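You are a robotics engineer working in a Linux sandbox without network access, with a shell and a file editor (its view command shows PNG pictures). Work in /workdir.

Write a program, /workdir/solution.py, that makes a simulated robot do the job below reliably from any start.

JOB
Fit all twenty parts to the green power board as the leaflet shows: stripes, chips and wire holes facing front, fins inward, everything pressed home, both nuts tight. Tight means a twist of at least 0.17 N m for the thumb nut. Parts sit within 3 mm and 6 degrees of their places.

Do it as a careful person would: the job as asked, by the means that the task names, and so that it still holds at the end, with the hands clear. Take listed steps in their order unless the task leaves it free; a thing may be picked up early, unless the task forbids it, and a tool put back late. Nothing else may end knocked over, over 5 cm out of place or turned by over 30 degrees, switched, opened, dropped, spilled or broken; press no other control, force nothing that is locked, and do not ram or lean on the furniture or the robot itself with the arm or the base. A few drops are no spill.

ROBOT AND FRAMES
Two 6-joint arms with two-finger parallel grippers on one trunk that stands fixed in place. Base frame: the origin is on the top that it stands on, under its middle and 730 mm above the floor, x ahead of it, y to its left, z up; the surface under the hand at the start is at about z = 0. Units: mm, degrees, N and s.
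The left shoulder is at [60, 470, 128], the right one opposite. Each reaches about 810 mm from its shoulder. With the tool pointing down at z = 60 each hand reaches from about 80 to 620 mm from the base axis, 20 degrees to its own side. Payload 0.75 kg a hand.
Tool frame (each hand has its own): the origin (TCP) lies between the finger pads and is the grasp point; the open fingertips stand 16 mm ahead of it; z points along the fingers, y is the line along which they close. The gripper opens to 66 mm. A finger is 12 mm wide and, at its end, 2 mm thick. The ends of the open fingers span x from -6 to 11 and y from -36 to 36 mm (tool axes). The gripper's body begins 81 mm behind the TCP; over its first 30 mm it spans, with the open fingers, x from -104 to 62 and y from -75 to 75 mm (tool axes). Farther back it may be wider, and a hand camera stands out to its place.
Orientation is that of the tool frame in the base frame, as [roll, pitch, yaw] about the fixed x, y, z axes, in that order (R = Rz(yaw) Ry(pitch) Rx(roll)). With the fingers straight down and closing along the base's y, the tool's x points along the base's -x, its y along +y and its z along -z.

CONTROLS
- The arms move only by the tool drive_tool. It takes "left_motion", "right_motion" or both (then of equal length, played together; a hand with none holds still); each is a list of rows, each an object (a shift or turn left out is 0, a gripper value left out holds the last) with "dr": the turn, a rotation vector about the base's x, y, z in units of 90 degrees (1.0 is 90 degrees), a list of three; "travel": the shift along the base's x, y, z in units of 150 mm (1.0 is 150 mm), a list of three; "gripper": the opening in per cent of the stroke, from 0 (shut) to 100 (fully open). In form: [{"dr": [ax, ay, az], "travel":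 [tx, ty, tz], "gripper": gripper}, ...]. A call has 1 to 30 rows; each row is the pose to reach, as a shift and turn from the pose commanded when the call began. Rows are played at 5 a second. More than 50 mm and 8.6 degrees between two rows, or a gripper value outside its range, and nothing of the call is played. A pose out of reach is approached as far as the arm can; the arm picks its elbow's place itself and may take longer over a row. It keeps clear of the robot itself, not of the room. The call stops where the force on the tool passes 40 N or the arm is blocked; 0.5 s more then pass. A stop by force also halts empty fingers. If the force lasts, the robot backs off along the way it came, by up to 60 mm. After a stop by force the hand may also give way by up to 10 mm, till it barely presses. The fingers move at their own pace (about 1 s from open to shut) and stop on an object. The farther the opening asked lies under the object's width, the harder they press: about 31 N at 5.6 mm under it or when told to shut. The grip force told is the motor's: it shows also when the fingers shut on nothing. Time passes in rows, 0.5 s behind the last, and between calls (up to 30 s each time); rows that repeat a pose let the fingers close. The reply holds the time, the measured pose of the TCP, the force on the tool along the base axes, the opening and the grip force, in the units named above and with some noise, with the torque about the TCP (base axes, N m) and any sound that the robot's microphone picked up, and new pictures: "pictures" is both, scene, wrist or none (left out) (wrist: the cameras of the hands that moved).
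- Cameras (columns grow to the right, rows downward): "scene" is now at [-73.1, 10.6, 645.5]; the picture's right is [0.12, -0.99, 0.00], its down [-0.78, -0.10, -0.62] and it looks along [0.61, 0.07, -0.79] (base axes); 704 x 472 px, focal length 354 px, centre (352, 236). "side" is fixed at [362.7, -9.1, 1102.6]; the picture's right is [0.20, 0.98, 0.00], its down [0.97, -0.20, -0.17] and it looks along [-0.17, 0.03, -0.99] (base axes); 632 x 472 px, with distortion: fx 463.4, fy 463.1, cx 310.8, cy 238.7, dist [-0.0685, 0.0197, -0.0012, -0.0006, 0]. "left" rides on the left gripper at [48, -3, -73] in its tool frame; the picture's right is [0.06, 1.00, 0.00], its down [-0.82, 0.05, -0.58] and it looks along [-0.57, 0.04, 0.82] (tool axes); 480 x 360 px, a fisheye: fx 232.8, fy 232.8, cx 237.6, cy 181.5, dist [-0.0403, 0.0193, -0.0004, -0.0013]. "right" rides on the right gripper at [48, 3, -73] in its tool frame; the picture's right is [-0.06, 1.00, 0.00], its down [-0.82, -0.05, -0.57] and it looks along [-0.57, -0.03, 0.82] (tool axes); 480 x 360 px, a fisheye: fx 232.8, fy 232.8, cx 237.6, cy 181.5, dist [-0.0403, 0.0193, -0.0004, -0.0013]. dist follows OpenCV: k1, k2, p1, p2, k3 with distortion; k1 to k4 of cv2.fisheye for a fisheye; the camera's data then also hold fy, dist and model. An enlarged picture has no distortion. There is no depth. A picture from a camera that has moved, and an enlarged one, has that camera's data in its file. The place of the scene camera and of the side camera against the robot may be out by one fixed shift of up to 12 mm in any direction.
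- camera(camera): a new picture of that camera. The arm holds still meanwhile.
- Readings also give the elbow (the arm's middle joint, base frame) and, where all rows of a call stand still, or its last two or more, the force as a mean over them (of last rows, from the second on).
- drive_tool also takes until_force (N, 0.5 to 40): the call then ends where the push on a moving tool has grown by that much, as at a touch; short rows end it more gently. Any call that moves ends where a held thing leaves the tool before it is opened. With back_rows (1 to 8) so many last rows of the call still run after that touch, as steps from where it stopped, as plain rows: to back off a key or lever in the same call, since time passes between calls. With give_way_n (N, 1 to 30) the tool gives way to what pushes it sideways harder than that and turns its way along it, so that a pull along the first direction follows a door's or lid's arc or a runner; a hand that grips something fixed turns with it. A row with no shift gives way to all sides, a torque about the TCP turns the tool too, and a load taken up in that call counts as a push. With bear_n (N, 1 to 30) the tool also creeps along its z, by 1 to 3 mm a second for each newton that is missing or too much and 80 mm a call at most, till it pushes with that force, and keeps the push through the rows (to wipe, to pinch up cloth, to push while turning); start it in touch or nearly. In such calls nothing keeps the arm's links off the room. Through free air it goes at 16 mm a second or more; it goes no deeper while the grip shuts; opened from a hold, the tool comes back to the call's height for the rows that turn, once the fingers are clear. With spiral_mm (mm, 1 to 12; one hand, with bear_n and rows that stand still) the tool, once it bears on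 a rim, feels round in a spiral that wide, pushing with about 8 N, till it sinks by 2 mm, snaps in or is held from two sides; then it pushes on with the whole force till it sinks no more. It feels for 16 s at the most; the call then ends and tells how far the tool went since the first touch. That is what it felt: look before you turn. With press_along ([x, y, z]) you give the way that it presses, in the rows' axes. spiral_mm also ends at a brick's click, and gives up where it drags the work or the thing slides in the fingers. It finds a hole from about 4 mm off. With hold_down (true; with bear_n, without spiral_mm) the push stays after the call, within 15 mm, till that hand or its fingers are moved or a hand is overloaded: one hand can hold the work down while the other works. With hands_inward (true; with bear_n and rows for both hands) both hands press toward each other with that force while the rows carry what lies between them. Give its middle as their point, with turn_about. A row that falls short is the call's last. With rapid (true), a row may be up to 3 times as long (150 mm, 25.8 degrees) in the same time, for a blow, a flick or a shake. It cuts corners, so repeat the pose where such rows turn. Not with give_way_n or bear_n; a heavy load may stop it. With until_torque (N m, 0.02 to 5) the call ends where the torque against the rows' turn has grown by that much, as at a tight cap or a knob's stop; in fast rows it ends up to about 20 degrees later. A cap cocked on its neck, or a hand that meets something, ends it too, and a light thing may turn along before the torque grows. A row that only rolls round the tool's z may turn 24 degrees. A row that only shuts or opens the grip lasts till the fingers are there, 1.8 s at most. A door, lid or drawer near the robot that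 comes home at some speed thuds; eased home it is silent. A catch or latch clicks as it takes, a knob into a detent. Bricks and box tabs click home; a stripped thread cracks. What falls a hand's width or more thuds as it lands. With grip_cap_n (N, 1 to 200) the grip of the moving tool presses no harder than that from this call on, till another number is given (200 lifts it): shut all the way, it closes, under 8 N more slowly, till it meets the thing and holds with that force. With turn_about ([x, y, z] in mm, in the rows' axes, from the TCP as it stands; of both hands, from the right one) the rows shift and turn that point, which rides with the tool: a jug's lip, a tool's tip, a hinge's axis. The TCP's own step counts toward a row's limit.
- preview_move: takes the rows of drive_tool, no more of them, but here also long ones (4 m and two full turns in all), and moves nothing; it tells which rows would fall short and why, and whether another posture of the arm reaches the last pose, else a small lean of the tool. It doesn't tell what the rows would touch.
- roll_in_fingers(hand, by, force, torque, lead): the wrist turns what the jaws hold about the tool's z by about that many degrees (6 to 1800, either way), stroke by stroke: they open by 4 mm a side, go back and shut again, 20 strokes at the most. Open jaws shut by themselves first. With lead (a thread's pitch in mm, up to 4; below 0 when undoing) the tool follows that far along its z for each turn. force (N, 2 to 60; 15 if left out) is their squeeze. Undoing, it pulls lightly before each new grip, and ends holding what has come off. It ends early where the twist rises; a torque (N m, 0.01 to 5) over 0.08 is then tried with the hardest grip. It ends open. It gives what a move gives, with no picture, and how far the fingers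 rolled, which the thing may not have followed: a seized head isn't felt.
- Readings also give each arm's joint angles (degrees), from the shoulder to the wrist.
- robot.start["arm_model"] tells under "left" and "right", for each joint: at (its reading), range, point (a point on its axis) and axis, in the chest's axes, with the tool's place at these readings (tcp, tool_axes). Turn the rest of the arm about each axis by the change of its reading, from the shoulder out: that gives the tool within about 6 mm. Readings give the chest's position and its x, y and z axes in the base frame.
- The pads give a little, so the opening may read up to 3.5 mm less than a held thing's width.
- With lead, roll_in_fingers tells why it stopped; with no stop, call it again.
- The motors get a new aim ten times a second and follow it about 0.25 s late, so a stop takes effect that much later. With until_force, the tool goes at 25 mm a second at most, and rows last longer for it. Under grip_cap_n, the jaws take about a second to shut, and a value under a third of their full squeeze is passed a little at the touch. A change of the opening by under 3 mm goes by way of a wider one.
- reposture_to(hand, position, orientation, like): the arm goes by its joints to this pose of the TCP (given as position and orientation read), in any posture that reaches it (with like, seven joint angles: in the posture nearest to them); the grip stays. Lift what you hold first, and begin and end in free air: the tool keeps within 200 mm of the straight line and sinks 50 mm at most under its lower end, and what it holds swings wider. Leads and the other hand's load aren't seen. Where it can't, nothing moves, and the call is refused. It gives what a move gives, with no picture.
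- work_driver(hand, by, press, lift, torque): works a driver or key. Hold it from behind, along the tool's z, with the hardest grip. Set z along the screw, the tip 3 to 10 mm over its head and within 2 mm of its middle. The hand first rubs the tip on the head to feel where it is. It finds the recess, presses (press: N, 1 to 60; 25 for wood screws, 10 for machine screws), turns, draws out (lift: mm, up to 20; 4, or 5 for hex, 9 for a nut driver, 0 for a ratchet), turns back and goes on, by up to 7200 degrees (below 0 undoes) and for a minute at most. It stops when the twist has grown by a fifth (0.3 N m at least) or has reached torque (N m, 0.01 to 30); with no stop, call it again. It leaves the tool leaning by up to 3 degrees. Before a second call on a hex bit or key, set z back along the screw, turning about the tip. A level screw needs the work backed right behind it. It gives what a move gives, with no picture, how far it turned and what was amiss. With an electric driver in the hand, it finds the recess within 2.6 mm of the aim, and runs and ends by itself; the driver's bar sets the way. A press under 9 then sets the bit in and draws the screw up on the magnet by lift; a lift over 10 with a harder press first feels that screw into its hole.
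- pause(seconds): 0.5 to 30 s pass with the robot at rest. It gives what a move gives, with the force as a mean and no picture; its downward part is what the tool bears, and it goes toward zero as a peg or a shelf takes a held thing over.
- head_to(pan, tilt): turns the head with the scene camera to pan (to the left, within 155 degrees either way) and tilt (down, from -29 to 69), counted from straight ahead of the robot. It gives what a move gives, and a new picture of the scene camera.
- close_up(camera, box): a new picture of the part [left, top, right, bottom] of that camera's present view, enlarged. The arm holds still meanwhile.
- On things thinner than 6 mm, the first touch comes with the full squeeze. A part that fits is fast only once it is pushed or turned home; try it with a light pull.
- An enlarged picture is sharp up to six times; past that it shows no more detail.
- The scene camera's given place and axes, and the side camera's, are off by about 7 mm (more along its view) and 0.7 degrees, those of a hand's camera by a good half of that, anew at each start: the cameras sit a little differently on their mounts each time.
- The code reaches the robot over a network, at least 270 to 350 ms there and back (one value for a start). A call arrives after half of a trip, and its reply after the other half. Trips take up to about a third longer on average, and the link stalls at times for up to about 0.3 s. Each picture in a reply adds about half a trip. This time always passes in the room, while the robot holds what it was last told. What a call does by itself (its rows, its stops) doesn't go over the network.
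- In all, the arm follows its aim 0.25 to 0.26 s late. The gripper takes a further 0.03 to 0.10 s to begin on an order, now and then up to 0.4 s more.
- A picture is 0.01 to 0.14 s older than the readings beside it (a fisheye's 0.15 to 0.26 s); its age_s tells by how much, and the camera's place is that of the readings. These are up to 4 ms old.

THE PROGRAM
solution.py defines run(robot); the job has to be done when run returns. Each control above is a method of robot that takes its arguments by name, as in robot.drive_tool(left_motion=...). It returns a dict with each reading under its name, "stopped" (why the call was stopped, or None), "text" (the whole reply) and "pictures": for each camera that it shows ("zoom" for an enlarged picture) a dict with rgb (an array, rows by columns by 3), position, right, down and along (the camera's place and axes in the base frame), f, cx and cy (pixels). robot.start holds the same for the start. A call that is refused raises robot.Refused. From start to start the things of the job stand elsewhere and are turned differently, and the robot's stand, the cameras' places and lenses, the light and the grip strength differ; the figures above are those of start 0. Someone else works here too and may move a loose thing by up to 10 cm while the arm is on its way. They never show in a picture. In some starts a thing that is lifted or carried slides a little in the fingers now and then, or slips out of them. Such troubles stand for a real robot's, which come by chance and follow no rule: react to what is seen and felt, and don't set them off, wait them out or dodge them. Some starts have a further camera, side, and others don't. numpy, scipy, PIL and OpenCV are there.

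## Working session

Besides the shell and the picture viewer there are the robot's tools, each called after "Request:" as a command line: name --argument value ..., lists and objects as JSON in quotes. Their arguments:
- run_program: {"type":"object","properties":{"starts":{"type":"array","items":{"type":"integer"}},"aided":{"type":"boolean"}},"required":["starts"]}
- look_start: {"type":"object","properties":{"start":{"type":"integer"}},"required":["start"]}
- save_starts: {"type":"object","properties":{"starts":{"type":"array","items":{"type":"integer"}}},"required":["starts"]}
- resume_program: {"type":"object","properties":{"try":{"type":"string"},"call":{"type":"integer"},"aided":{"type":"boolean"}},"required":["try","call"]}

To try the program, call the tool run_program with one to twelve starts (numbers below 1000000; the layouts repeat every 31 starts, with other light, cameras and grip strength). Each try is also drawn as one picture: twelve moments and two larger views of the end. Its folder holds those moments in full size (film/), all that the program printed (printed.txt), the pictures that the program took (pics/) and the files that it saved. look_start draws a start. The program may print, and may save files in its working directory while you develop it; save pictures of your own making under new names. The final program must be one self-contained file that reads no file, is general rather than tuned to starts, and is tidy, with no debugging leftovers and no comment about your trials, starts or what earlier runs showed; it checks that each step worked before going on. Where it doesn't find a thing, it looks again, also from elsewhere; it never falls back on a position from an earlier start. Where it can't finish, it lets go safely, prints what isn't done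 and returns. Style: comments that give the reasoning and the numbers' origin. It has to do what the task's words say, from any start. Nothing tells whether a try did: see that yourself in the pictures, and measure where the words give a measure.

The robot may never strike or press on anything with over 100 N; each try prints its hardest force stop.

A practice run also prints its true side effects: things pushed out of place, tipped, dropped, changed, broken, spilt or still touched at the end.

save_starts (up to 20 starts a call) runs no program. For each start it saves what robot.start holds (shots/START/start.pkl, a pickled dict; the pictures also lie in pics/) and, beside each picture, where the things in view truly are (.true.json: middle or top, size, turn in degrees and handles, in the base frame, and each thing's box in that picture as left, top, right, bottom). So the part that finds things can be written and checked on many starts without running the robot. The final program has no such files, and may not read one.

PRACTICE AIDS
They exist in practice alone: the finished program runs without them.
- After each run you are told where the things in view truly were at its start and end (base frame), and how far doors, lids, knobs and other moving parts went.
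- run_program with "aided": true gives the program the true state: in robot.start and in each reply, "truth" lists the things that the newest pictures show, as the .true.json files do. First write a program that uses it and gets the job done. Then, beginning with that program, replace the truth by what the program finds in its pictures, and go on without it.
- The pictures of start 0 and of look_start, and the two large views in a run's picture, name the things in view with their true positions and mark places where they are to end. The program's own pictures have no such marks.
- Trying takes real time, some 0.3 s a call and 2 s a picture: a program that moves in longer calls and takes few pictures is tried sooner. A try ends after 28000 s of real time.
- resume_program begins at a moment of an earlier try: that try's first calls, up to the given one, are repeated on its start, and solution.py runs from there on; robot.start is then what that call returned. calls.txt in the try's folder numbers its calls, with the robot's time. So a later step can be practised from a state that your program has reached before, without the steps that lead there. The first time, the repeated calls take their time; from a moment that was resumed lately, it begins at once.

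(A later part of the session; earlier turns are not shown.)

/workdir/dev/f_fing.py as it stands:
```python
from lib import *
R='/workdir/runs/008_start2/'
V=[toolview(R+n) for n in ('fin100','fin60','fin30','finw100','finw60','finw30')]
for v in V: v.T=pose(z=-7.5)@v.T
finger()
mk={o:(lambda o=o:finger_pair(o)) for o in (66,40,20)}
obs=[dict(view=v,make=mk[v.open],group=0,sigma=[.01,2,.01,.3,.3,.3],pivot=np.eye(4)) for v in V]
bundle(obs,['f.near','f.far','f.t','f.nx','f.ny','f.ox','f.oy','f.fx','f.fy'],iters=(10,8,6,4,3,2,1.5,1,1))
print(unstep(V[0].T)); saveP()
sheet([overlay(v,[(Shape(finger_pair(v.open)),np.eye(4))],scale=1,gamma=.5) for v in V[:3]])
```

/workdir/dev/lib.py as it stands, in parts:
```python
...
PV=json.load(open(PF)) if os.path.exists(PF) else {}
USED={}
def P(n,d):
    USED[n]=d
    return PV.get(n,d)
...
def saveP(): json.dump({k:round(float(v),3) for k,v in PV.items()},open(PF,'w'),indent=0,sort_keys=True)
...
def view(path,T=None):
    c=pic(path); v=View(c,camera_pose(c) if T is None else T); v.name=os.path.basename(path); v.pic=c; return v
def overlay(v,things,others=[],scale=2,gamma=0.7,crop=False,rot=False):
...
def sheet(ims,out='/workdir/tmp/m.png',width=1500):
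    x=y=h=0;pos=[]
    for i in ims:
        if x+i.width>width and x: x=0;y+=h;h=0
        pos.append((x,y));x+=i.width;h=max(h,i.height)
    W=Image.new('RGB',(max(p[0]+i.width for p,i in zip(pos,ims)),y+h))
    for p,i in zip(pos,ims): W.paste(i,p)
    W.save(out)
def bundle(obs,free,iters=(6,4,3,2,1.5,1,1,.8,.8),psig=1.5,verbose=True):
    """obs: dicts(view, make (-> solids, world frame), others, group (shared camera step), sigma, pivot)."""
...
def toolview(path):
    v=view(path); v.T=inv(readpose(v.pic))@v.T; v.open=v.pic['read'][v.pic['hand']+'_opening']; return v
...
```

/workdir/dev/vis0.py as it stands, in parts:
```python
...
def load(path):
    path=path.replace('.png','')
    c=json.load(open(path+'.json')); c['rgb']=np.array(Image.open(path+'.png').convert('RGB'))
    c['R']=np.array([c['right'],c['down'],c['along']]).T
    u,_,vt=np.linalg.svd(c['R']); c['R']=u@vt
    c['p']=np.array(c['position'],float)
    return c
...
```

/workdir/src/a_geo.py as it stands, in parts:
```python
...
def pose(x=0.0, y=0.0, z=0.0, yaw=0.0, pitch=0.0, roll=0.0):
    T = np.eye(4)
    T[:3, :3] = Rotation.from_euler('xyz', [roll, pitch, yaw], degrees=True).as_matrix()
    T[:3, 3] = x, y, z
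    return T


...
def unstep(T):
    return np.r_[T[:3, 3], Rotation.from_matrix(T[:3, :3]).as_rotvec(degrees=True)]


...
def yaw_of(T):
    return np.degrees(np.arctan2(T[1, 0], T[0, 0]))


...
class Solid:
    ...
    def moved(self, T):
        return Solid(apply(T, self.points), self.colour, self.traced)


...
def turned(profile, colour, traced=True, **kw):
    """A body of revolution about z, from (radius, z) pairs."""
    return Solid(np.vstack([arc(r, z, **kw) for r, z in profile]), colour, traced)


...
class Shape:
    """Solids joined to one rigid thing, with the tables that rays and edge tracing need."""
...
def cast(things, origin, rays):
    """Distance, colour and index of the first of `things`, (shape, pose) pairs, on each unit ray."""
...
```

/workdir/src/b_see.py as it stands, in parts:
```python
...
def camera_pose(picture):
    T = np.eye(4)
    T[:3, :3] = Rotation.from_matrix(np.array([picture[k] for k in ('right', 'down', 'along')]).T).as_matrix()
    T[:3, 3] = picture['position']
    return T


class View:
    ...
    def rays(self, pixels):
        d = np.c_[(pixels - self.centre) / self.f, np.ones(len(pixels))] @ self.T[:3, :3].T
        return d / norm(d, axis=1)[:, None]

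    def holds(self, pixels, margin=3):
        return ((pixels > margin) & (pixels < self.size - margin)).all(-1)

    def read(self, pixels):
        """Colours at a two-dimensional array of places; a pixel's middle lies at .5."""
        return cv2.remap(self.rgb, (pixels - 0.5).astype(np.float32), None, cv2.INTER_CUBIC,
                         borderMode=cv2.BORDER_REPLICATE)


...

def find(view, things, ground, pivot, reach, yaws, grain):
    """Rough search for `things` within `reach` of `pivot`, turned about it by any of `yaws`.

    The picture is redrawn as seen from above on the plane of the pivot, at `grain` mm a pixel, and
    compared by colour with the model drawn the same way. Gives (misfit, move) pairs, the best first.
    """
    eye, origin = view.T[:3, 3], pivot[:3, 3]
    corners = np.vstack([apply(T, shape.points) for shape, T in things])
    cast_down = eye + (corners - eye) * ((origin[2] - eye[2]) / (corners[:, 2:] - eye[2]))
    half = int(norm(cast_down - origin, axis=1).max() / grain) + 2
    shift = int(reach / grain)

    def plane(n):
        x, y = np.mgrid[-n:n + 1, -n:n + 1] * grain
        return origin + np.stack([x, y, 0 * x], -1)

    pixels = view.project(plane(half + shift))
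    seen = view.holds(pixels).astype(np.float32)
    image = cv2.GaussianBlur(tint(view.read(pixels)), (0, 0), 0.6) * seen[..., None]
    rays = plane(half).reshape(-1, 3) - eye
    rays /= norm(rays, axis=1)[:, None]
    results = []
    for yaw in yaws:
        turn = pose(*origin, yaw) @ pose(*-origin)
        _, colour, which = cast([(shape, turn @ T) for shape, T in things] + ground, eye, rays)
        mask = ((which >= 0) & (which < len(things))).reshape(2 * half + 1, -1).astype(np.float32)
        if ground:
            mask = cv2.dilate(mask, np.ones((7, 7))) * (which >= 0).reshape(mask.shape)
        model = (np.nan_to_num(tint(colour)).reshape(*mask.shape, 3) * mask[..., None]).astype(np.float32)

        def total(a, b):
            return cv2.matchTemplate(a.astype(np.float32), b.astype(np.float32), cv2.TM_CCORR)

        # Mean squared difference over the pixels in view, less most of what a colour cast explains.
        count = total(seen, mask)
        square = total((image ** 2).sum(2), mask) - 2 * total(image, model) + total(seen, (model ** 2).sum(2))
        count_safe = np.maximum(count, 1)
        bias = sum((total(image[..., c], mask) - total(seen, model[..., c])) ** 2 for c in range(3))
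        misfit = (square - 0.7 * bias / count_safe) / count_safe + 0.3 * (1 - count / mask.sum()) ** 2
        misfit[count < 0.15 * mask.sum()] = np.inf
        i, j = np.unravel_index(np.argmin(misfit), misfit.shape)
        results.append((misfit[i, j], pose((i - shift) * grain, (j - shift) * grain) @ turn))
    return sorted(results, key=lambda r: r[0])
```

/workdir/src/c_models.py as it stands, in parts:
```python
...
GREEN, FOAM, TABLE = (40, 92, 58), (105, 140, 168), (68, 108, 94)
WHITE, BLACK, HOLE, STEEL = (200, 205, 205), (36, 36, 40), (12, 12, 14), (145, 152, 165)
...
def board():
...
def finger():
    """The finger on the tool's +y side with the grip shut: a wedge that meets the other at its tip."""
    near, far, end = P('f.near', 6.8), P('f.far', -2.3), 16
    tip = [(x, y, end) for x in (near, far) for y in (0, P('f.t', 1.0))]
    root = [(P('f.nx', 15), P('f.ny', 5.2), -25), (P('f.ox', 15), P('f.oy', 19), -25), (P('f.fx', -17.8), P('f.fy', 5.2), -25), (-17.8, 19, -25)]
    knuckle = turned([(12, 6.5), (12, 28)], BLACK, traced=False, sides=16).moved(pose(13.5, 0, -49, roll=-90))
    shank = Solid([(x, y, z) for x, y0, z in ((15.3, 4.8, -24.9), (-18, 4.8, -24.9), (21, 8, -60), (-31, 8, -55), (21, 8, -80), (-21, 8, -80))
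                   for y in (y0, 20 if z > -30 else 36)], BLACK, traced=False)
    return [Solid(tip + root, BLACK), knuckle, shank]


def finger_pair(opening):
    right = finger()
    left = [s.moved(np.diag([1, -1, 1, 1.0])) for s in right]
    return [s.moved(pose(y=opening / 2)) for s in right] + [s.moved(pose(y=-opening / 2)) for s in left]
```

View /workdir/tmp/m.png

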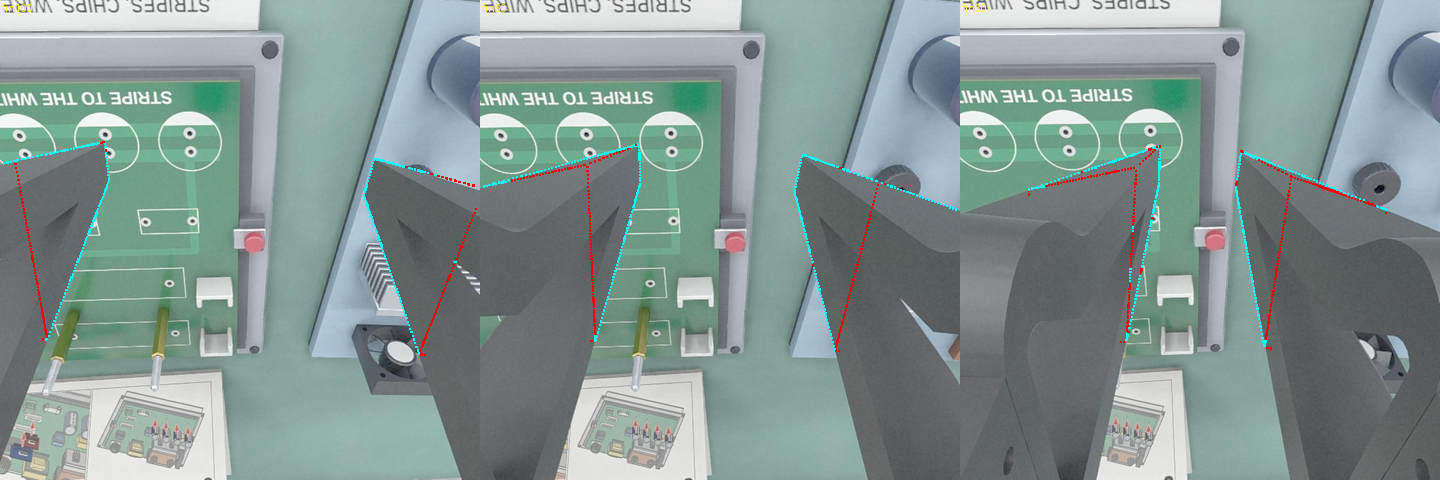

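```bash
cd /workdir/dev; python3 - <<'EOF'
s=open('../src/c_models.py').read()
a=s.index("    near, far, end = P('f.near'"); b=s.index("    knuckle = turned(")
s=s[:a]+"""    tip = [(P('f.near', 7.3), 0, 16), (P('f.far', -2.4), 0, 16)]
    root = [(x, y, -25) for x in (P('f.nx', 16), P('f.fx', -16.5)) for y in (P('f.ny', 4), P('f.oy', 18))]
"""+s[b:]
s=s.replace("((15.3, 4.8, -24.9), (-18, 4.8, -24.9), (21, 8, -60), (-31, 8, -55), (21, 8, -80), (-21, 8, -80))","((16.5, 3.3, -24), (-17, 3.3, -24), (21, 6, -60), (-30, 6, -55), (21, 6, -80), (-21, 6, -80))")
open('../src/c_models.py','w').write(s)
EOF
rm params.json; sed -i "s/\['f.near'.*'f.fy'\]/['f.near','f.far','f.nx','f.ny','f.oy','f.fx']/" f_fing.py; python3 f_fing.py; cp ../tmp/m.png ../tmp/m2.png
cat > f_board2.py <<'EOF'
from lib import *
import time
R='/workdir/runs/008_start2/'
B=Shape(board())
v=view(R+'sb_all');g=pose(340,40,22)
TB=find(v,[(B,g)],[],g,80,[0],2.5)[0][1]@g
TB=Fit([v],[(B,TB)],[],TB,[3,3,8,1,1,2]).move@TB
S=[view(R+f'sb{i}') for i in range(4)]
f=Fit(S,[(B,TB)],[],TB,[1,1,2,.3,.3,.3]);TB=f.move@TB;print(unstep(TB),f.quality)
for s in S: s.T=inv(TB)@s.T
TB1=pickle.load(open('/workdir/tmp/TB1.pkl','rb'))
S1=[view(f'/workdir/runs/004_start1/pics/{n}_zoom') for n in ('008','009','011','012')]
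for s in S1: s.T=inv(TB1)@s.T
W=[]
FP=Shape(finger_pair(66))
for n in sorted(glob.glob(R+'*_*_*.png')):
    v=view(n); tv=toolview(n); v.T=inv(TB)@v.T; mount=pose(y=-1.5,z=-7.5)@tv.T
    I=np.eye(4);t=time.time()
    d=v.rays(v.size[None]/2)[0];piv=pose(*(v.T[:3,3]-d*v.T[2,3]/d[2]))
    r=find(v,[(B,I)],[],piv,30,[-8,-4,0,4,8],1.5)
    v.T=inv(r[0][1])@v.T; piv=pose(*(v.T[:3,3]-v.rays(v.size[None]/2)[0]*v.T[2,3]/v.rays(v.size[None]/2)[0][2]))
    f=Fit([v],[(B,I)],[(FP,v.T@inv(mount))],piv,[3,3,8,3,3,3]); v.T=inv(f.move)@v.T
    print(v.name,round(r[0][0],3),unstep(inv(piv)@r[0][1]@piv),f.step,round(f.quality,2),f.count,round(time.time()-t,1))
    v.piv=piv;v.fing=v.T@inv(mount);v.q=f.quality;W.append(v)
pickle.dump((S,S1,W),open('/workdir/tmp/bviews.pkl','wb'))
EOF
python3 f_board2.py
```

```text
f.near=7.47(0.09)  f.far=-2.75(0.19)  f.nx=20.45(0.18)  f.ny=3.82(0.10)  f.oy=15.69(0.15)  f.fx=-16.74(0.34)
[ 47.58  -5.21 -80.71 -28.36 -26.02  83.5 ]
[315.46  20.22  40.96   0.08  -0.53  -0.07] 0.8194574368568756
clips_0_0.png 0.342 [-17.96   1.26   0.     0.     0.     4.  ] [  8.88  -0.93 -15.8   -1.02   1.1   -1.03] 0.65 683 2.9
clips_0_25.png 0.343 [-25.53 -33.88   0.     0.     0.    -8.  ] [ 5.91 -4.43 -4.27 -0.6  -2.24  6.44] 0.12 587 8.1
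clips_90_0.png 0.334 [-10.5  -3.    0.    0.    0.    0. ] [  3.45   5.1  -16.47  -0.02   1.2    3.3 ] 0.6 673 2.2
clips_90_25.png 0.317 [-8.35 -9.61  0.    0.    0.   -4.  ] [  2.9    6.43 -10.75  -0.15   1.22   5.91] 0.39 543 8.7
guide_-90_0.png 0.367 [-9.  0.  0.  0.  0.  0.] [ -0.92  -7.84 -26.03  -2.37   1.94   2.97] 0.8 661 1.0
guide_-90_25.png 0.318 [-8.49  4.22  0.    0.    0.    8.  ] [  1.44 -11.25 -16.79   0.58   2.24  -4.57] 0.58 586 1.1
guide_0_0.png 0.383 [-1.77 30.54  0.    0.    0.    8.  ] [ 3.67  1.2   1.85 -3.    0.08 -0.42] 0.11 708 0.8
guide_0_25.png 0.373 [ 0. 30.  0.  0.  0.  0.] [-2.03  2.16  6.97  0.25 -2.12  4.36] 0.16 673 1.2
post_-90_0.png 0.265 [ 1.51 10.82  0.    0.    0.   -8.  ] [ 0.01  0.56  1.97  0.64 -0.24 -1.17] 0.1 760 0.7
post_-90_25.png 0.257 [17.17  3.65  0.    0.    0.    8.  ] [-1.96 -2.32  0.95  0.82  5.76 -4.5 ] 0.21 733 0.7
post_0_0.png 0.285 [-13.5   0.    0.    0.    0.    0. ] [  4.37  -6.39 -24.77  -2.71   1.99   2.67] 0.87 776 0.9
post_0_25.png 0.328 [33.47 22.56  0.    0.    0.    8.  ] [ 2.22 -1.41 -1.28  0.01  4.52 -3.55] 0.16 734 0.8
slots_0_0.png 0.336 [-13.65 -32.21   0.     0.     0.    -8.  ] [ 4.27 -2.43  5.16 -1.39 -0.72  2.07] 0.09 691 2.3
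slots_0_25.png 0.332 [-18.11 -32.84  -0.     0.     0.    -8.  ] [ 0.37  1.06  5.54 -5.02  1.43  0.66] 0.12 675 5.0
slots_90_0.png 0.333 [-6.09 -1.08  0.    0.    0.    4.  ] [ -0.47   3.03 -16.9    0.31   2.12  -0.83] 0.8 737 2.4
slots_90_25.png 0.308 [  0.  -13.5   0.    0.    0.    0. ] [ -3.62  14.66 -15.76   0.24   0.09   2.77] 0.7 574 8.1
```

```bash
cd /workdir/dev; python3 - <<'EOF'
s=open('../src/b_see.py').read()
s=s.replace("def find(view, things, ground, pivot, reach, yaws, grain):","def find(view, things, pivot, reach, yaws, grain, ground=(), cover=()):")
s=s.replace("    compared by colour with the model drawn the same way. Gives (misfit, move) pairs, the best first.","    compared by colour with the model drawn the same way, on a rim of `ground`; what `cover` hides is\n    left out. Gives (misfit, move) pairs, the best first.")
s=s.replace("half = int(norm(cast_down - origin, axis=1).max() / grain) + 2","half = min(int(norm(cast_down - origin, axis=1).max() / grain) + 4, 80)")
s=s.replace("    seen = view.holds(pixels).astype(np.float32)\n","    hidden = cast(cover, eye, view.rays(pixels.reshape(-1, 2)))[2].reshape(pixels.shape[:2]) >= 0\n    seen = cv2.erode((view.holds(pixels) & ~hidden).astype(np.float32), np.ones((3, 3)))\n")
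s=s.replace("for shape, T in things] + ground, eye, rays)","for shape, T in things] + list(ground), eye, rays)")
s=s.replace("""        misfit = (square - 0.7 * bias / count_safe) / count_safe + 0.3 * (1 - count / mask.sum()) ** 2
        misfit[count < 0.15 * mask.sum()] = np.inf
""","""        misfit = (square - 0.7 * bias / count_safe) / count_safe
        misfit[count < max(0.6 * count.max(), 1)] = np.inf
""")
open('../src/b_see.py','w').write(s)
s=open('f_board2.py').read()
s=s.replace("find(v,[(B,g)],[],g,80,[0],2.5)","find(v,[(B,g)],g,80,[0],2.5)").replace("find(v,[(B,I)],[],piv,30,[-8,-4,0,4,8],1.5)","find(v,[(B,I)],piv,30,[-8,-4,0,4,8],1.5,cover=[(FP,v.T@inv(mount))])")
s=s.replace("TB1=pickle","e=camera_pose(S[0].pic)[:3,3];TB=pose(*(e+(TB[:3,3]-e)*(22-e[2])/(TB[2,3]-e[2])),yaw_of(TB));print(unstep(TB))\nTB1=pickle")
open('f_board2.py','w').write(s)
EOF
echo '{"f.nx":15.3}' > params.json; sed -i "s/'f.nx',//" f_fing.py; python3 f_fing.py;  python3 f_board2.py
```

```text
f.near=7.89(0.07)  f.far=-2.65(0.18)  f.ny=3.63(0.13)  f.oy=19.67(0.35)  f.fx=-16.42(0.32)
[ 47.11  -4.87 -81.   -27.98 -25.88  83.63]
[315.46  20.22  40.96   0.08  -0.53  -0.07] 0.8194574368568756
[327.98  20.68  22.     0.     0.    -0.07]
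clips_0_0.png 0.103 [-21.05  -0.03   0.     0.     0.     4.  ] [-0.31 -0.06  2.08 -0.5   0.3  -0.96] 0.65 700 0.3
clips_0_25.png 0.07 [-22.76  -2.92   0.     0.     0.     4.  ] [-0.06 -0.08  1.56 -2.58  0.77 -1.64] 0.55 543 0.3
clips_90_0.png 0.104 [-19.45   1.36   0.     0.     0.     4.  ] [ 0.1  -0.01  1.67  0.05  0.67 -0.69] 0.6 667 0.3
clips_90_25.png 0.122 [-14.75   4.04   0.     0.     0.     4.  ] [-1.66 -3.05  3.41 -0.1  -1.48 -1.44] 0.59 552 0.3
guide_-90_0.png 0.128 [-24.46  -5.81   0.     0.     0.     4.  ] [ 2.03 -2.55 -6.68 -2.28  1.51 -1.05] 0.8 661 0.2
guide_-90_25.png 0.116 [-20.18  -9.11   0.     0.     0.     4.  ] [ 2.01 -0.66 -1.8  -2.39  1.72 -0.49] 0.68 596 0.3
guide_0_0.png 0.149 [-22.5  -6.    0.    0.    0.    0. ] [ 1.23 -0.95 -5.99 -2.51  1.28  3.1 ] 0.73 662 0.3
guide_0_25.png 0.181 [-7.71 31.38  0.    0.    0.    8.  ] [-1.45  3.3  14.74  1.34  0.52 -2.32] 0.14 695 0.5
post_-90_0.png 0.105 [-24.57  -7.3    0.     0.     0.     4.  ] [ 1.92 -1.25 -6.69 -2.33  1.68 -1.32] 0.81 725 0.3
post_-90_25.png 0.122 [-20.29 -10.61   0.     0.     0.     4.  ] [ 1.13 -0.32 -1.43 -2.3   2.04 -0.85] 0.87 678 0.3
post_0_0.png 0.122 [-22.97  -5.91   0.     0.     0.     4.  ] [ 1.19 -1.01 -5.67 -2.67  1.52 -1.35] 0.87 768 0.4
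post_0_25.png 0.139 [-16.97  -2.16   0.     0.     0.     8.  ] [-3.55 -1.7  -7.9  -2.77  1.44 -5.47] 0.76 706 0.3
slots_0_0.png 0.099 [-21.05  -0.03   0.     0.     0.     4.  ] [ 0.3  -0.2   2.71  0.17  1.91 -1.03] 0.59 665 0.3
slots_0_25.png 0.118 [-21.37  -4.52   0.     0.     0.     4.  ] [ 0.41  1.74  0.94 -1.71  1.37 -1.04] 0.51 658 0.3
slots_90_0.png 0.117 [-19.45   1.36   0.     0.     0.     4.  ] [ 0.25  0.07  1.62  0.41  1.61 -0.83] 0.79 721 0.3
slots_90_25.png 0.129 [-17.96  -1.26   0.     0.     0.    -4.  ] [ 1.91  2.29  2.79  0.41 -0.34  6.77] 0.74 571 0.5
```

```bash
cd /workdir/dev; cat > f_board3.py <<'EOF'
from lib import *
S,S1,W=pickle.load(open('/workdir/tmp/bviews.pkl','rb'))
W=[v for v in W if v.q>.4]
FP=Shape(finger_pair(66)); board()
obs=[dict(view=v,make=board,group='a',sigma=[1,1,2,.3,.3,.3],pivot=np.eye(4)) for v in S]+[dict(view=v,make=board,group='b',sigma=[1,1,2,.3,.3,.3],pivot=np.eye(4)) for v in S1]
obs+=[dict(view=v,make=board,group=v.name,sigma=[1,1,2,1,1,1],pivot=v.piv,others=[(FP,v.fing)]) for v in W]
free=[k for k in USED if k.split('.')[0] in ('pcb','post','g','s','sb','sr','st','cl')]
if len(sys.argv)>1:
    for a in sys.argv[1:]:
        k,x=a.split('=');PV[k]=float(x)
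bundle(obs,free,iters=(3,3,2,2,1.5,1,1,.8),psig=1)
saveP()
B=Shape(board())
sheet([overlay(v,[(B,np.eye(4))],[(FP,v.fing)],scale=1.5,rot=True) for v in W if v.name[:-4] in ('guide_-90_25','post_0_25','clips_0_25','clips_90_25')])
EOF
time python3 f_board3.py s.h=10 s.hx=4 s.wx=2.8 st.hx=7 st.h=10 cl.h=11 g.h=14
```

```text
pcb.x=100.08(0.02)  pcb.y=140.07(0.02)  pcb.line=0.49(0.01)  pcb.capr=15.77(0.01)  pcb.capa=127.16(0.19)  pcb.ring=3.02(0.01)  pcb.hole=1.28(0.02)  pcb.fx=8.28(0.02)  pcb.fy=16.77(0.03)  pcb.hx=12.78(0.01)  pcb.hy=45.78(0.02)  pcb.sx=13.25(0.03)  pcb.sy=14.28(0.03)  pcb.lx=22.79(0.03)  pcb.ly=27.78(0.03)  pcb.cx=11.79(0.05)  pcb.cy=18.72(0.06)  pcb.rx=10.79(0.03)  pcb.ry=15.86(0.03)  post.y0=30.03(0.03)  post.y1=90.03(0.04)  post.r=4.20(0.02)  post.h=39.05(0.10)  post.s=2.50(0.03)  post.top=62.49(0.13)  post.x=50.12(0.03)  g.x0=19.20(0.03)  g.x1=25.69(0.02)  g.x2=28.69(0.03)  g.y0=8.20(0.03)  g.y1=10.93(0.02)  g.h=17.34(0.06)  g.b=0.01(0.02)  g.x=50.04(0.03)  g.y=125.06(0.02)  sb.x=-13.96(0.03)  sb.y=-99.96(0.04)  s.hx=5.10(0.01)  sb.hy=26.13(0.04)  s.h=10.01(0.04)  s.wx=3.81(0.02)  s.wy=4.61(0.07)  sr.x=-46.97(0.03)  sr.y=-93.96(0.04)  sr.hy=20.11(0.03)  st.x=-80.01(0.03)  st.y=-118.01(0.03)  st.hx=7.56(0.02)  st.hy=13.04(0.02)  st.h=10.05(0.06)  st.wx=3.24(0.03)  st.wy=3.22(0.04)  cl.y0=11.67(0.03)  cl.y1=17.32(0.03)  cl.h=12.09(0.07)  cl.x0=5.41(0.03)  cl.x1=7.44(0.03)  cl.z=4.14(0.13)  cl.sx=2.89(0.04)  cl.s0=20.10(0.04)  cl.s1=21.99(0.04)  cl.sh=9.96(0.10)  cl.x=-82.01(0.03)  cl.y=-64.00(0.03)
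real	0m9.969s
user	0m17.125s
sys	0m0.363s
```

View /workdir/tmp/m.png

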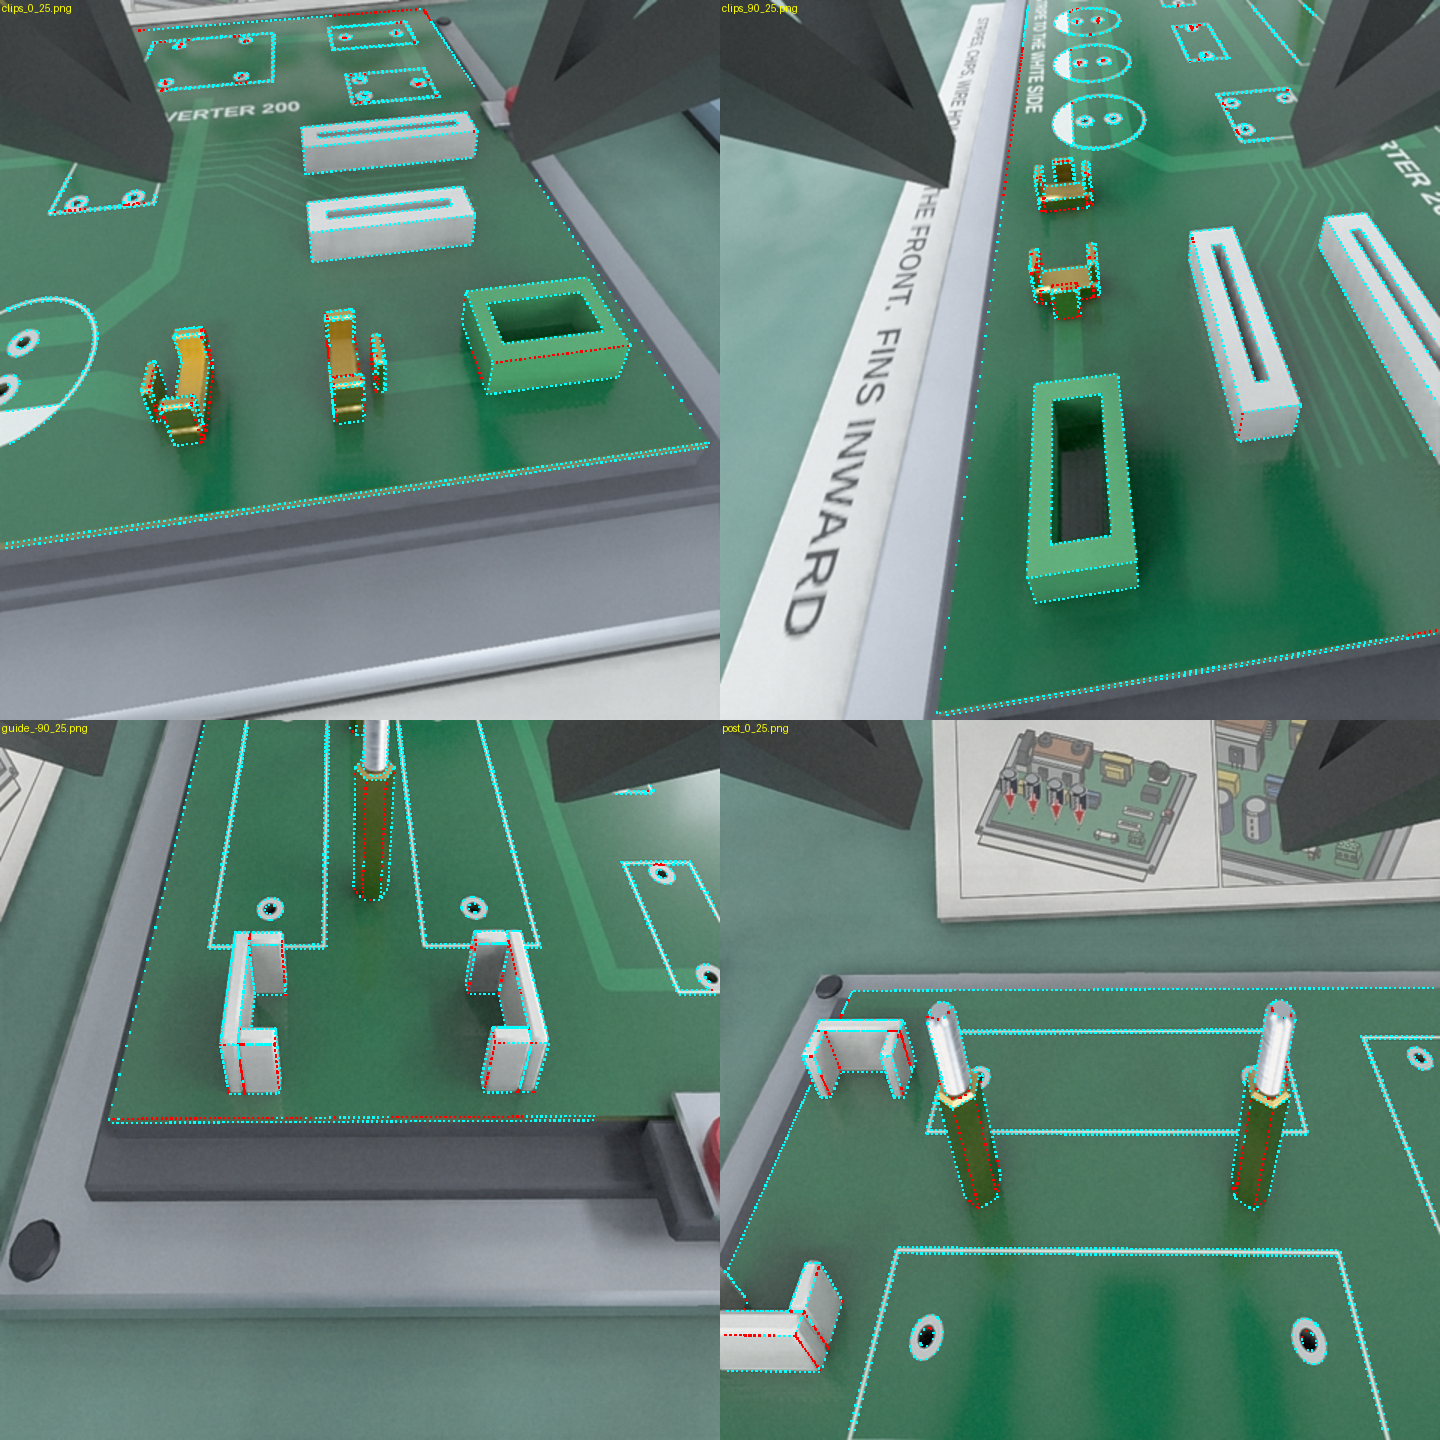

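```bash
cd /workdir/dev; python3 - <<'EOF'
from lib import *
PV.update({'pcb.x':100,'pcb.y':140,'pcb.line':.4,'pcb.capr':15.8,'pcb.capa':127,'pcb.ring':3,'pcb.hole':1.35,'pcb.fx':8.3,'pcb.fy':16.8,'pcb.hx':12.8,'pcb.hy':45.8,'pcb.sx':13.3,'pcb.sy':14.3,'pcb.lx':22.8,'pcb.ly':27.8,'pcb.cx':11.8,'pcb.cy':18.8,'pcb.rx':10.8,'pcb.ry':15.8,
'post.y0':30,'post.y1':90,'post.r':4.2,'post.h':39,'post.s':2.5,'post.top':62.5,'post.x':50,'g.x0':19.2,'g.x1':25.7,'g.x2':28.7,'g.y0':8.2,'g.y1':11,'g.h':17.4,'g.b':0,'g.x':50,'g.y':125,
'sb.x':-14,'sb.y':-100,'s.hx':5,'sb.hy':26,'s.h':10,'s.wx':3.7,'s.wy':4.5,'sr.x':-47,'sr.y':-94,'sr.hy':20,'st.x':-80,'st.y':-118,'st.hx':7.5,'st.hy':13,'st.h':10,'st.wx':3.2,'st.wy':3.2,
'cl.y0':11.7,'cl.y1':17.3,'cl.h':12,'cl.x0':5.4,'cl.x1':7.4,'cl.z':4,'cl.sx':2.9,'cl.s0':20.1,'cl.s1':22,'cl.sh':10,'cl.x':-82,'cl.y':-64})
saveP()
S,S1,W=pickle.load(open('/workdir/tmp/bviews.pkl','rb'))
B=Shape(board())
f=Fit(S1,[(B,np.eye(4))],[],np.eye(4),[1,1,2,.3,.3,.3]); cam=inv(f.move)@S1[0].T
TB=pose(359.4,68,22); cam=TB@cam; print(unstep(cam))
pickle.dump((TB,cam),open('/workdir/tmp/w1.pkl','wb'))
def back(v,p,z):
    d=v.rays(np.array([p],float))[0];o=v.T[:3,3];return o+d*(z-o[2])/d[2]
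v=view('/workdir/runs/004_start1/pics/013_zoom',cam)
for p in [(672,30),(521,407),(68,351)]: print(back(v,p,14))
for p,z in [((521,421),0),((348,27),23),((436,37),23)]: print(back(v,p,z))
v=view('/workdir/runs/004_start1/pics/014_zoom',cam)
for p in [(50,96),(437,82),(624,424),(152,443)]: print(back(v,p,14))
for t in json.load(open('/workdir/shots/1/pics/000_scene.true.json'))['things']: print(t['name'],t['centre'],t['yaw'],t['size'])
v=view('/workdir/runs/004_start1/pics/020_zoom',cam)
print('blue',back(v,(23,138),14),back(v,(178,137),14),'red',back(v,(290,137),14),back(v,(408,136),14))
print('term',back(v,(374,336),14),back(v,(450,335),14))
EOF
```

```text
[ -63.21   18.18  662.35 -104.77   90.72  -40.8 ]
[435.3  294.39  14.  ]
[187.4  290.61  14.  ]
[181.38 537.57  14.  ]
[185.96 293.52   0.  ]
[400.46 497.53  23.  ]
[400.93 437.84  23.  ]
[ 468.9  -119.97   14.  ]
[ 510.84 -337.65   14.  ]
[ 314.21 -374.76   14.  ]
[ 273.57 -156.79   14.  ]
transistor heat sink [331.0, 484.0, 32.0] -89.0 [90.0, 29.0, 48.0]
transistor heat sink [333.0, 353.0, 32.0] -89.0 [90.0, 29.0, 48.0]
cooling fan [402.0, 349.0, 39.0] 1.0 [15.0, 50.0, 50.0]
clamp bar [401.0, 470.0, 19.0] -89.0 [92.0, 40.0, 9.0]
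film capacitor [270.0, 513.0, 24.0] -89.0 [32.0, 15.0, 31.0]
film capacitor [271.0, 444.0, 24.0] -89.0 [32.0, 15.0, 31.0]
large transformer [451.0, -199.0, 33.0] -79.0 [54.0, 44.0, 50.0]
small transformer [397.0, -332.0, 24.0] -79.0 [27.0, 25.0, 31.0]
ring choke [467.0, -285.0, 31.0] 11.0 [36.0, 22.0, 45.0]
relay [332.0, -341.0, 22.0] -79.0 [30.0, 20.0, 28.0]
thumb nut [272.0, 379.0, 22.0] -89.0 [23.0, 23.0, 16.0]
thumb nut [273.0, 319.0, 22.0] -89.0 [23.0, 23.0, 16.0]
striped capacitor [209.0, 513.0, 34.0] -89.0 [30.0, 30.0, 51.0]
striped capacitor [210.0, 449.0, 34.0] 1.0 [30.0, 30.0, 51.0]
striped capacitor [211.0, 385.0, 34.0] 91.0 [30.0, 30.0, 51.0]
striped capacitor [212.0, 322.0, 34.0] -89.0 [30.0, 30.0, 51.0]
blue [ 364.2  -154.65   14.  ] [ 372.16 -206.62   14.  ] red [ 377.63 -244.19   14.  ] [ 383.79 -283.88   14.  ]
term [ 308.54 -257.74   14.  ] [ 312.31 -281.5    14.  ]
```

```bash
cd /workdir/dev; cat >> ../src/c_models.py <<'EOF'


def mat(half_x, half_y):
    """Its frame lies in the middle of the foam's top face."""
    return [box(half_x, half_y, (P('mat.z', -10), 0), FOAM), box(half_x, half_y, (-14, P('mat.z', -10)), BLACK, traced=False)]
EOF
cat > layout.py <<'EOF'
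from lib import *
LAY={'L':[('bar',clamp_bar,93.4,49.8,0),('fan',fan,91.8,-71.2,90),('hs1',heat_sink,21.2,65.2,0),('hs2',heat_sink,21.2,-65.8,0),('film1',film_capacitor,-37,95.5,0),('film2',film_capacitor,-37,26.5,0),
('nut1',thumb_nut,-37.5,-38.5,0),('nut2',thumb_nut,-37.5,-98.5,0),('cap1',striped_capacitor,-98,96.8,0),('cap2',striped_capacitor,-98,32.8,90),('cap3',striped_capacitor,-98,-31.2,180),('cap4',striped_capacitor,-98,-94.3,0)],
'R':[('lT',large_transformer,66,33.8,0),('chk',choke,66,-53.7,90),('sT',small_transformer,-12,-86.6,0),('relay',relay,-77.4,-83.2,0),('blue',blue_card,-11,69.7,0),('red',red_card,-13,-14.6,180),('term',terminal_block,-77.4,-6,0),('fuse',fuse,-77.4,76,0)]}
def place(n,x,y,yaw): return pose(P('at.'+n+'x',x),P('at.'+n+'y',y),P('at.fusez',9) if n=='fuse' else 0,yaw)
def whole(k):
    s=mat(P('mat.Lx',124),P('mat.Ly',123.5)) if k=='L' else mat(P('mat.Rx',100),P('mat.Ry',111))
    for n,fn,x,y,yaw in LAY[k]: s=s+[a.moved(place(n,x,y,yaw)) for a in fn()]
    return s
def wholeL(): return whole('L')
def wholeR(): return whole('R')
WH={'L':wholeL,'R':wholeR}
EOF
cat > f_mat.py <<'EOF'
from layout import *
import time
TB,cam=pickle.load(open('/workdir/tmp/w1.pkl','rb'))
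R='/workdir/runs/004_start1/pics/'
out={}
for k,g,names in (('L',pose(300,400,14),('013','015','016','017')),('R',pose(380,-230,14),('014','018','020'))):
    M=Shape(whole(k)); S=[view(R+n+'_zoom',cam) for n in names]
    r=find(S[0],[(M,g)],g,60,range(-40,21,4),3); T=r[0][1]@g; print(r[0][0],r[3][0],unstep(T))
    f=Fit(S[:1],[(M,T)],[],T,[3,3,.5,.1,.1,3]);T=f.move@T;print(unstep(T),f.quality)
    for s in S: s.T=inv(T)@s.T
    obs=[dict(view=v,make=WH[k],group='s',sigma=[1,1,.3,.05,.05,.3],pivot=np.eye(4)) for v in S]
    bundle(obs,['at.'+n+c for n,*_ in LAY[k] for c in 'xy']+['mat.'+k+'x','mat.'+k+'y']+(['at.fusez'] if k=='R' else []),iters=(5,4,3,2,1.5,1))
    out[k]=(cam@inv(S[0].T),S)
saveP();pickle.dump(out,open('/workdir/tmp/mviews.pkl','wb'))
sheet([overlay(v,[(Shape(whole(k)),np.eye(4))],scale=1.1) for k,i in (('L',1),('L',3),('R',1),('R',2)) for v in [out[k][1][i]]],width=1600)
EOF
time python3 f_mat.py
```

```text
0.08509534 0.16028062 [309. 418.  14.   0.   0.   0.]
[309.22 417.7   11.72   0.14  -0.07   0.94] 0.6785079928952042
at.barx=93.24(0.10)  at.bary=50.01(0.12)  at.fanx=93.45(0.12)  at.fany=-71.14(0.13)  at.hs1x=21.11(0.09)  at.hs1y=65.30(0.16)  at.hs2x=21.31(0.09)  at.hs2y=-65.64(0.13)  at.film1x=-36.91(0.10)  at.film1y=94.95(0.12)  at.film2x=-36.84(0.08)  at.film2y=25.78(0.08)  at.nut1x=-36.98(0.09)  at.nut1y=-38.82(0.09)  at.nut2x=-36.85(0.11)  at.nut2y=-99.01(0.11)  at.cap1x=-98.14(0.11)  at.cap1y=96.28(0.12)  at.cap2x=-98.18(0.10)  at.cap2y=32.44(0.10)  at.cap3x=-97.99(0.10)  at.cap3y=-31.33(0.11)  at.cap4x=-98.06(0.11)  at.cap4y=-95.24(0.12)  mat.Lx=125.39(0.09)  mat.Ly=122.76(0.08)
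0.06979803 0.113937855 [ 392. -248.   14.    0.    0.   12.]
[ 391.36 -246.27   14.79   -0.24   -0.08   10.72] 0.492091388400703
at.lTx=67.18(0.10)  at.lTy=34.83(0.10)  at.chkx=65.72(0.14)  at.chky=-52.03(0.11)  at.sTx=-11.77(0.09)  at.sTy=-84.66(0.08)  at.relayx=-77.91(0.11)  at.relayy=-81.03(0.12)  at.bluex=-6.44(0.09)  at.bluey=68.18(0.12)  at.redx=-10.42(0.10)  at.redy=-16.89(0.13)  at.termx=-77.85(0.11)  at.termy=-4.37(0.11)  at.fusex=-76.45(0.60)  at.fusey=75.43(0.51)  mat.Rx=99.88(0.09)  mat.Ry=109.65(0.08)  at.fusez=9.11(1.19)
real	0m3.956s
user	0m6.703s
sys	0m0.160s
```

View /workdir/tmp/m.png

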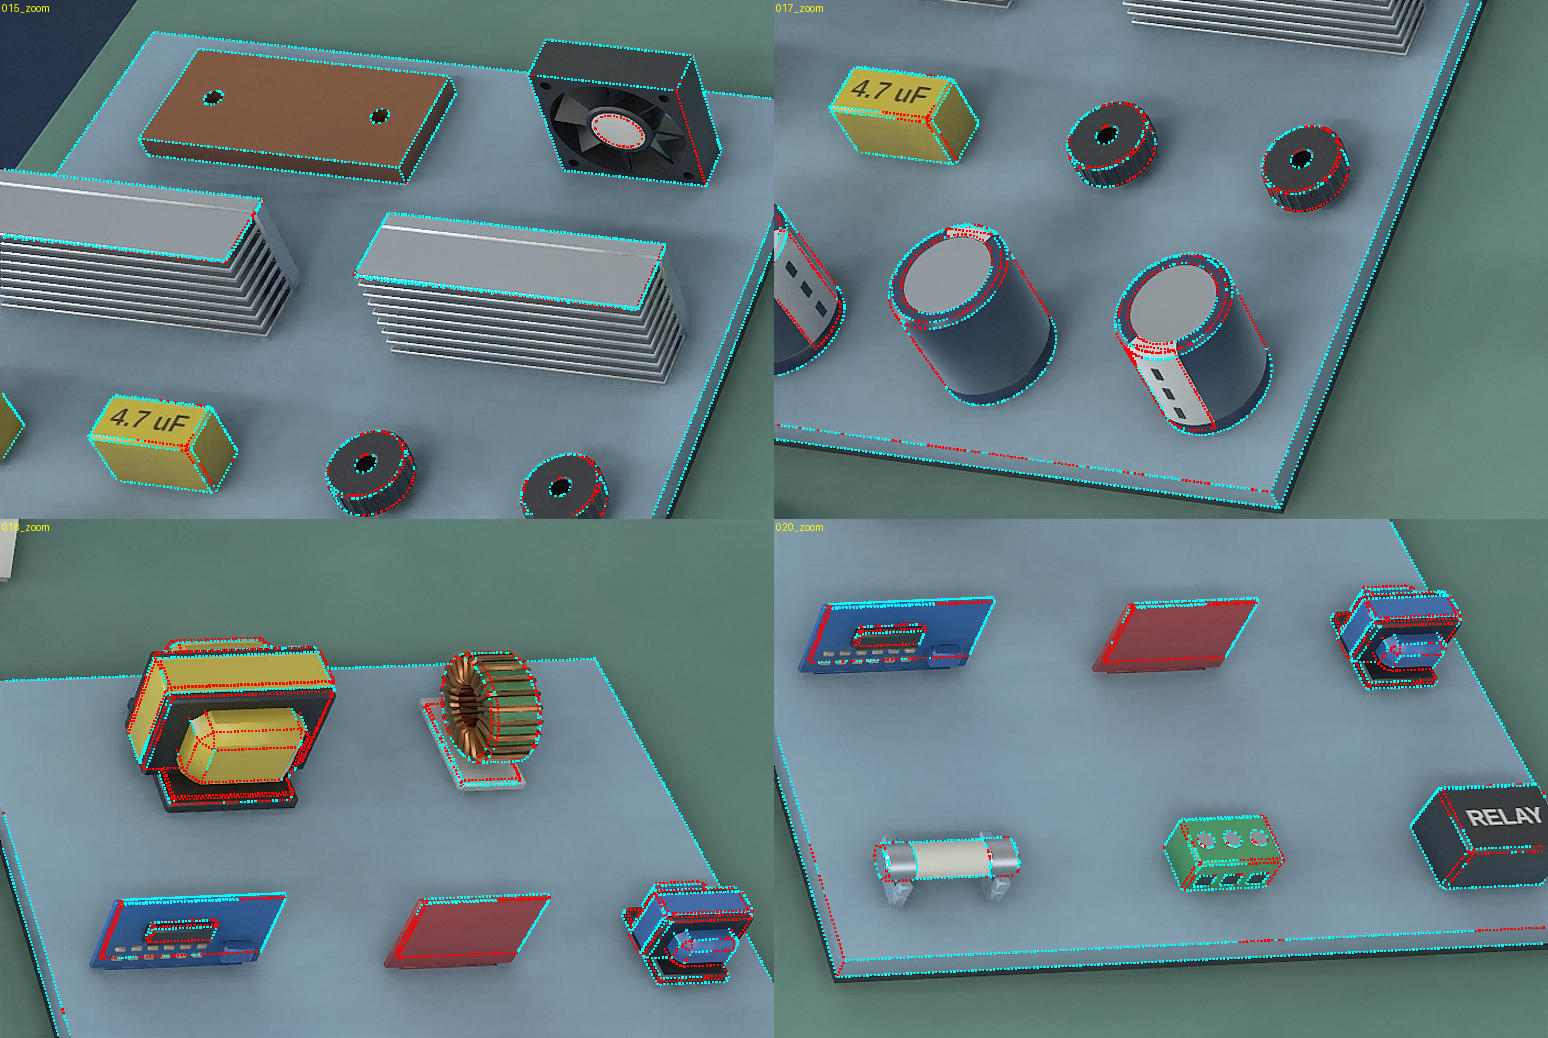

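```bash
cd /workdir/dev; cat > f_mat2.py <<'EOF'
from layout import *
PV.update({'blue.h':35,'red.h':35,'blue.y':26.5,'red.y':20.5,'at.bluex':-11.8,'at.redx':-11.8,'at.bluey':70.5,'at.redy':-14.5,'blue.cz0':17,'blue.cz1':25,'red.cz0':17,'red.cz1':25,'lT.bx':21,'lT.by':19,'lT.x':10,'chk.bx':11,'chk.by':18,'fan.hub':9,'cap.d':11,'at.lTx':66,'at.fusex':-77.8,'at.fusez':8})
saveP()
out=pickle.load(open('/workdir/tmp/mviews.pkl','rb'))
FP=Shape(finger_pair(66));W={'L':[],'R':[]}
alias={'hs':'hs2','film':'film2','nut':'nut2','cap':'cap4'}
for n in sorted(glob.glob('/workdir/runs/006_start1/*_*_*.png')):
    v=view(n);tv=toolview(n);k='L' if v.pic['hand']=='left' else 'R';name=v.name.split('_')[0];name=alias.get(name,name)
    M=Shape(whole(k));I=np.eye(4);v.T=inv(out[k][0])@v.T
    e=next(e for e in LAY[k] if e[0]==name);piv=place(name,*e[2:])@pose(yaw=-e[4]);piv[2,3]=0
    r=find(v,[(M,I)],piv,36,[-8,-4,0,4,8],1.5,cover=[(FP,v.T@inv(tv.T))]);v.T=inv(r[0][1])@v.T
    f=Fit([v],[(M,I)],[(FP,v.T@inv(tv.T))],piv,[3,3,8,3,3,3]);v.T=inv(f.move)@v.T
    v.piv=piv;v.fing=v.T@inv(tv.T);v.q=f.quality;v.part=name;W[k].append(v)
    print(v.name[:-4],unstep(inv(piv)@f.move@r[0][1]@piv).round(0),round(f.quality,2),end=' | ')
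pickle.dump(W,open('/workdir/tmp/wviews.pkl','wb'))
EOF
time python3 f_mat2.py
```

```text
bar_-90_0 [ 2. -6.  4. -5. -1. -3.] 0.88 | bar_0_0 [-5. -5.  4. -5.  0. -3.] 0.82 | bar_90_0 [ -5. -11.   5.  -5.  -1.  -3.] 0.88 | blue_0_0 [ 1.  7. -8.  3.  4. -2.] 0.69 | blue_90_0 [-2.  6. -1.  1.  2. -2.] 0.79 | cap_-90_0 [-13.  -7.   8.  -4.   3.  -3.] 0.66 | cap_0_0 [-18.  -7.   8.  -5.   3.  -3.] 0.63 | cap_90_0 [-18. -13.   9.  -5.   3.  -3.] 0.62 | chk_0_0 [ 3.  7. -5.  4.  2. -2.] 0.7 | chk_90_0 [-1.  8. -2.  5.  3. -2.] 0.76 | chk_90_28 [ 6.  8.  2.  1.  2. -3.] 0.62 | fan_-170_0 [ -4. -12.   7.  -6.   1.  -3.] 0.86 | fan_-90_0 [-4. -6.  6. -6.  1. -3.] 0.94 | fan_0_0 [-10.  -5.   6.  -5.   1.  -3.] 0.96 | fan_90_0 [-10. -12.   7.  -6.   1.  -3.] 0.93 | film_-90_0 [ -1. -10.   5.  -6.  -1.  -3.] 0.99 | film_0_0 [-7. -9.  5. -5. -0. -3.] 0.99 | film_90_0 [ -7. -15.   5.  -5.  -1.  -3.] 0.93 | fuse_0_0 [-3.  5.  0. -2.  2. -3.] 0.62 | fuse_90_0 [-5.  9. -7. -0.  3. -2.] 0.81 | fuse_90_28 [ 1. 13. -0. -1.  2. -2.] 0.85 | hs_-170_0 [ -5. -12.   6.  -5.   1.  -3.] 0.81 | hs_-90_0 [-5. -7.  6. -5.  1. -3.] 0.82 | hs_0_0 [-12.  -6.   6.  -5.   1.  -3.] 0.87 | hs_90_0 [-12. -13.   6.  -5.   1.  -3.] 0.82 | lT_0_0 [-0.  7. -3.  4.  3. -2.] 0.52 | lT_90_0 [-5.  3.  5.  4.  4. -2.] 0.43 | lT_90_28 [ 4. 14. -1.  4.  1. -2.] 0.54 | nut_-90_0 [-9. -5. 11. -3.  2. -3.] 0.83 | nut_0_0 [-15.  -6.  11.  -1.  -1.  -3.] 0.77 | nut_90_0 [-15. -14.  12.  -6.   2.  -4.] 0.69 | red_0_0 [-3.  7. -1.  3.  2. -2.] 0.75 | red_170_0 [-8.  8. -9.  2. -0. -2.] 0.71 | red_90_0 [-4.  9. -1.  2.  2. -2.] 0.8 | relay_0_0 [ 2.  7. -7.  3.  1. -3.] 0.95 | relay_170_0 [-4.  7. -7.  2.  1. -2.] 0.96 | relay_90_0 [-1. 10. -6.  3.  1. -3.] 0.88 | sT_0_0 [ 2.  8. -4.  4. -2. -2.] 0.61 | sT_90_0 [ 0.  9. -4.  4.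 -1. -3.] 0.52 | sT_90_28 [ 6. 10.  2.  4.  0. -3.] 0.56 | term_0_0 [ 0.  8. -6.  4.  2. -2.] 0.75 | term_170_0 [-6.  5. -6.  0.  2. -1.] 0.71 | term_90_0 [-3.  9. -7. -2.  2. -2.] 0.8 | 
real	0m13.041s
user	0m24.234s
sys	0m0.626s
```

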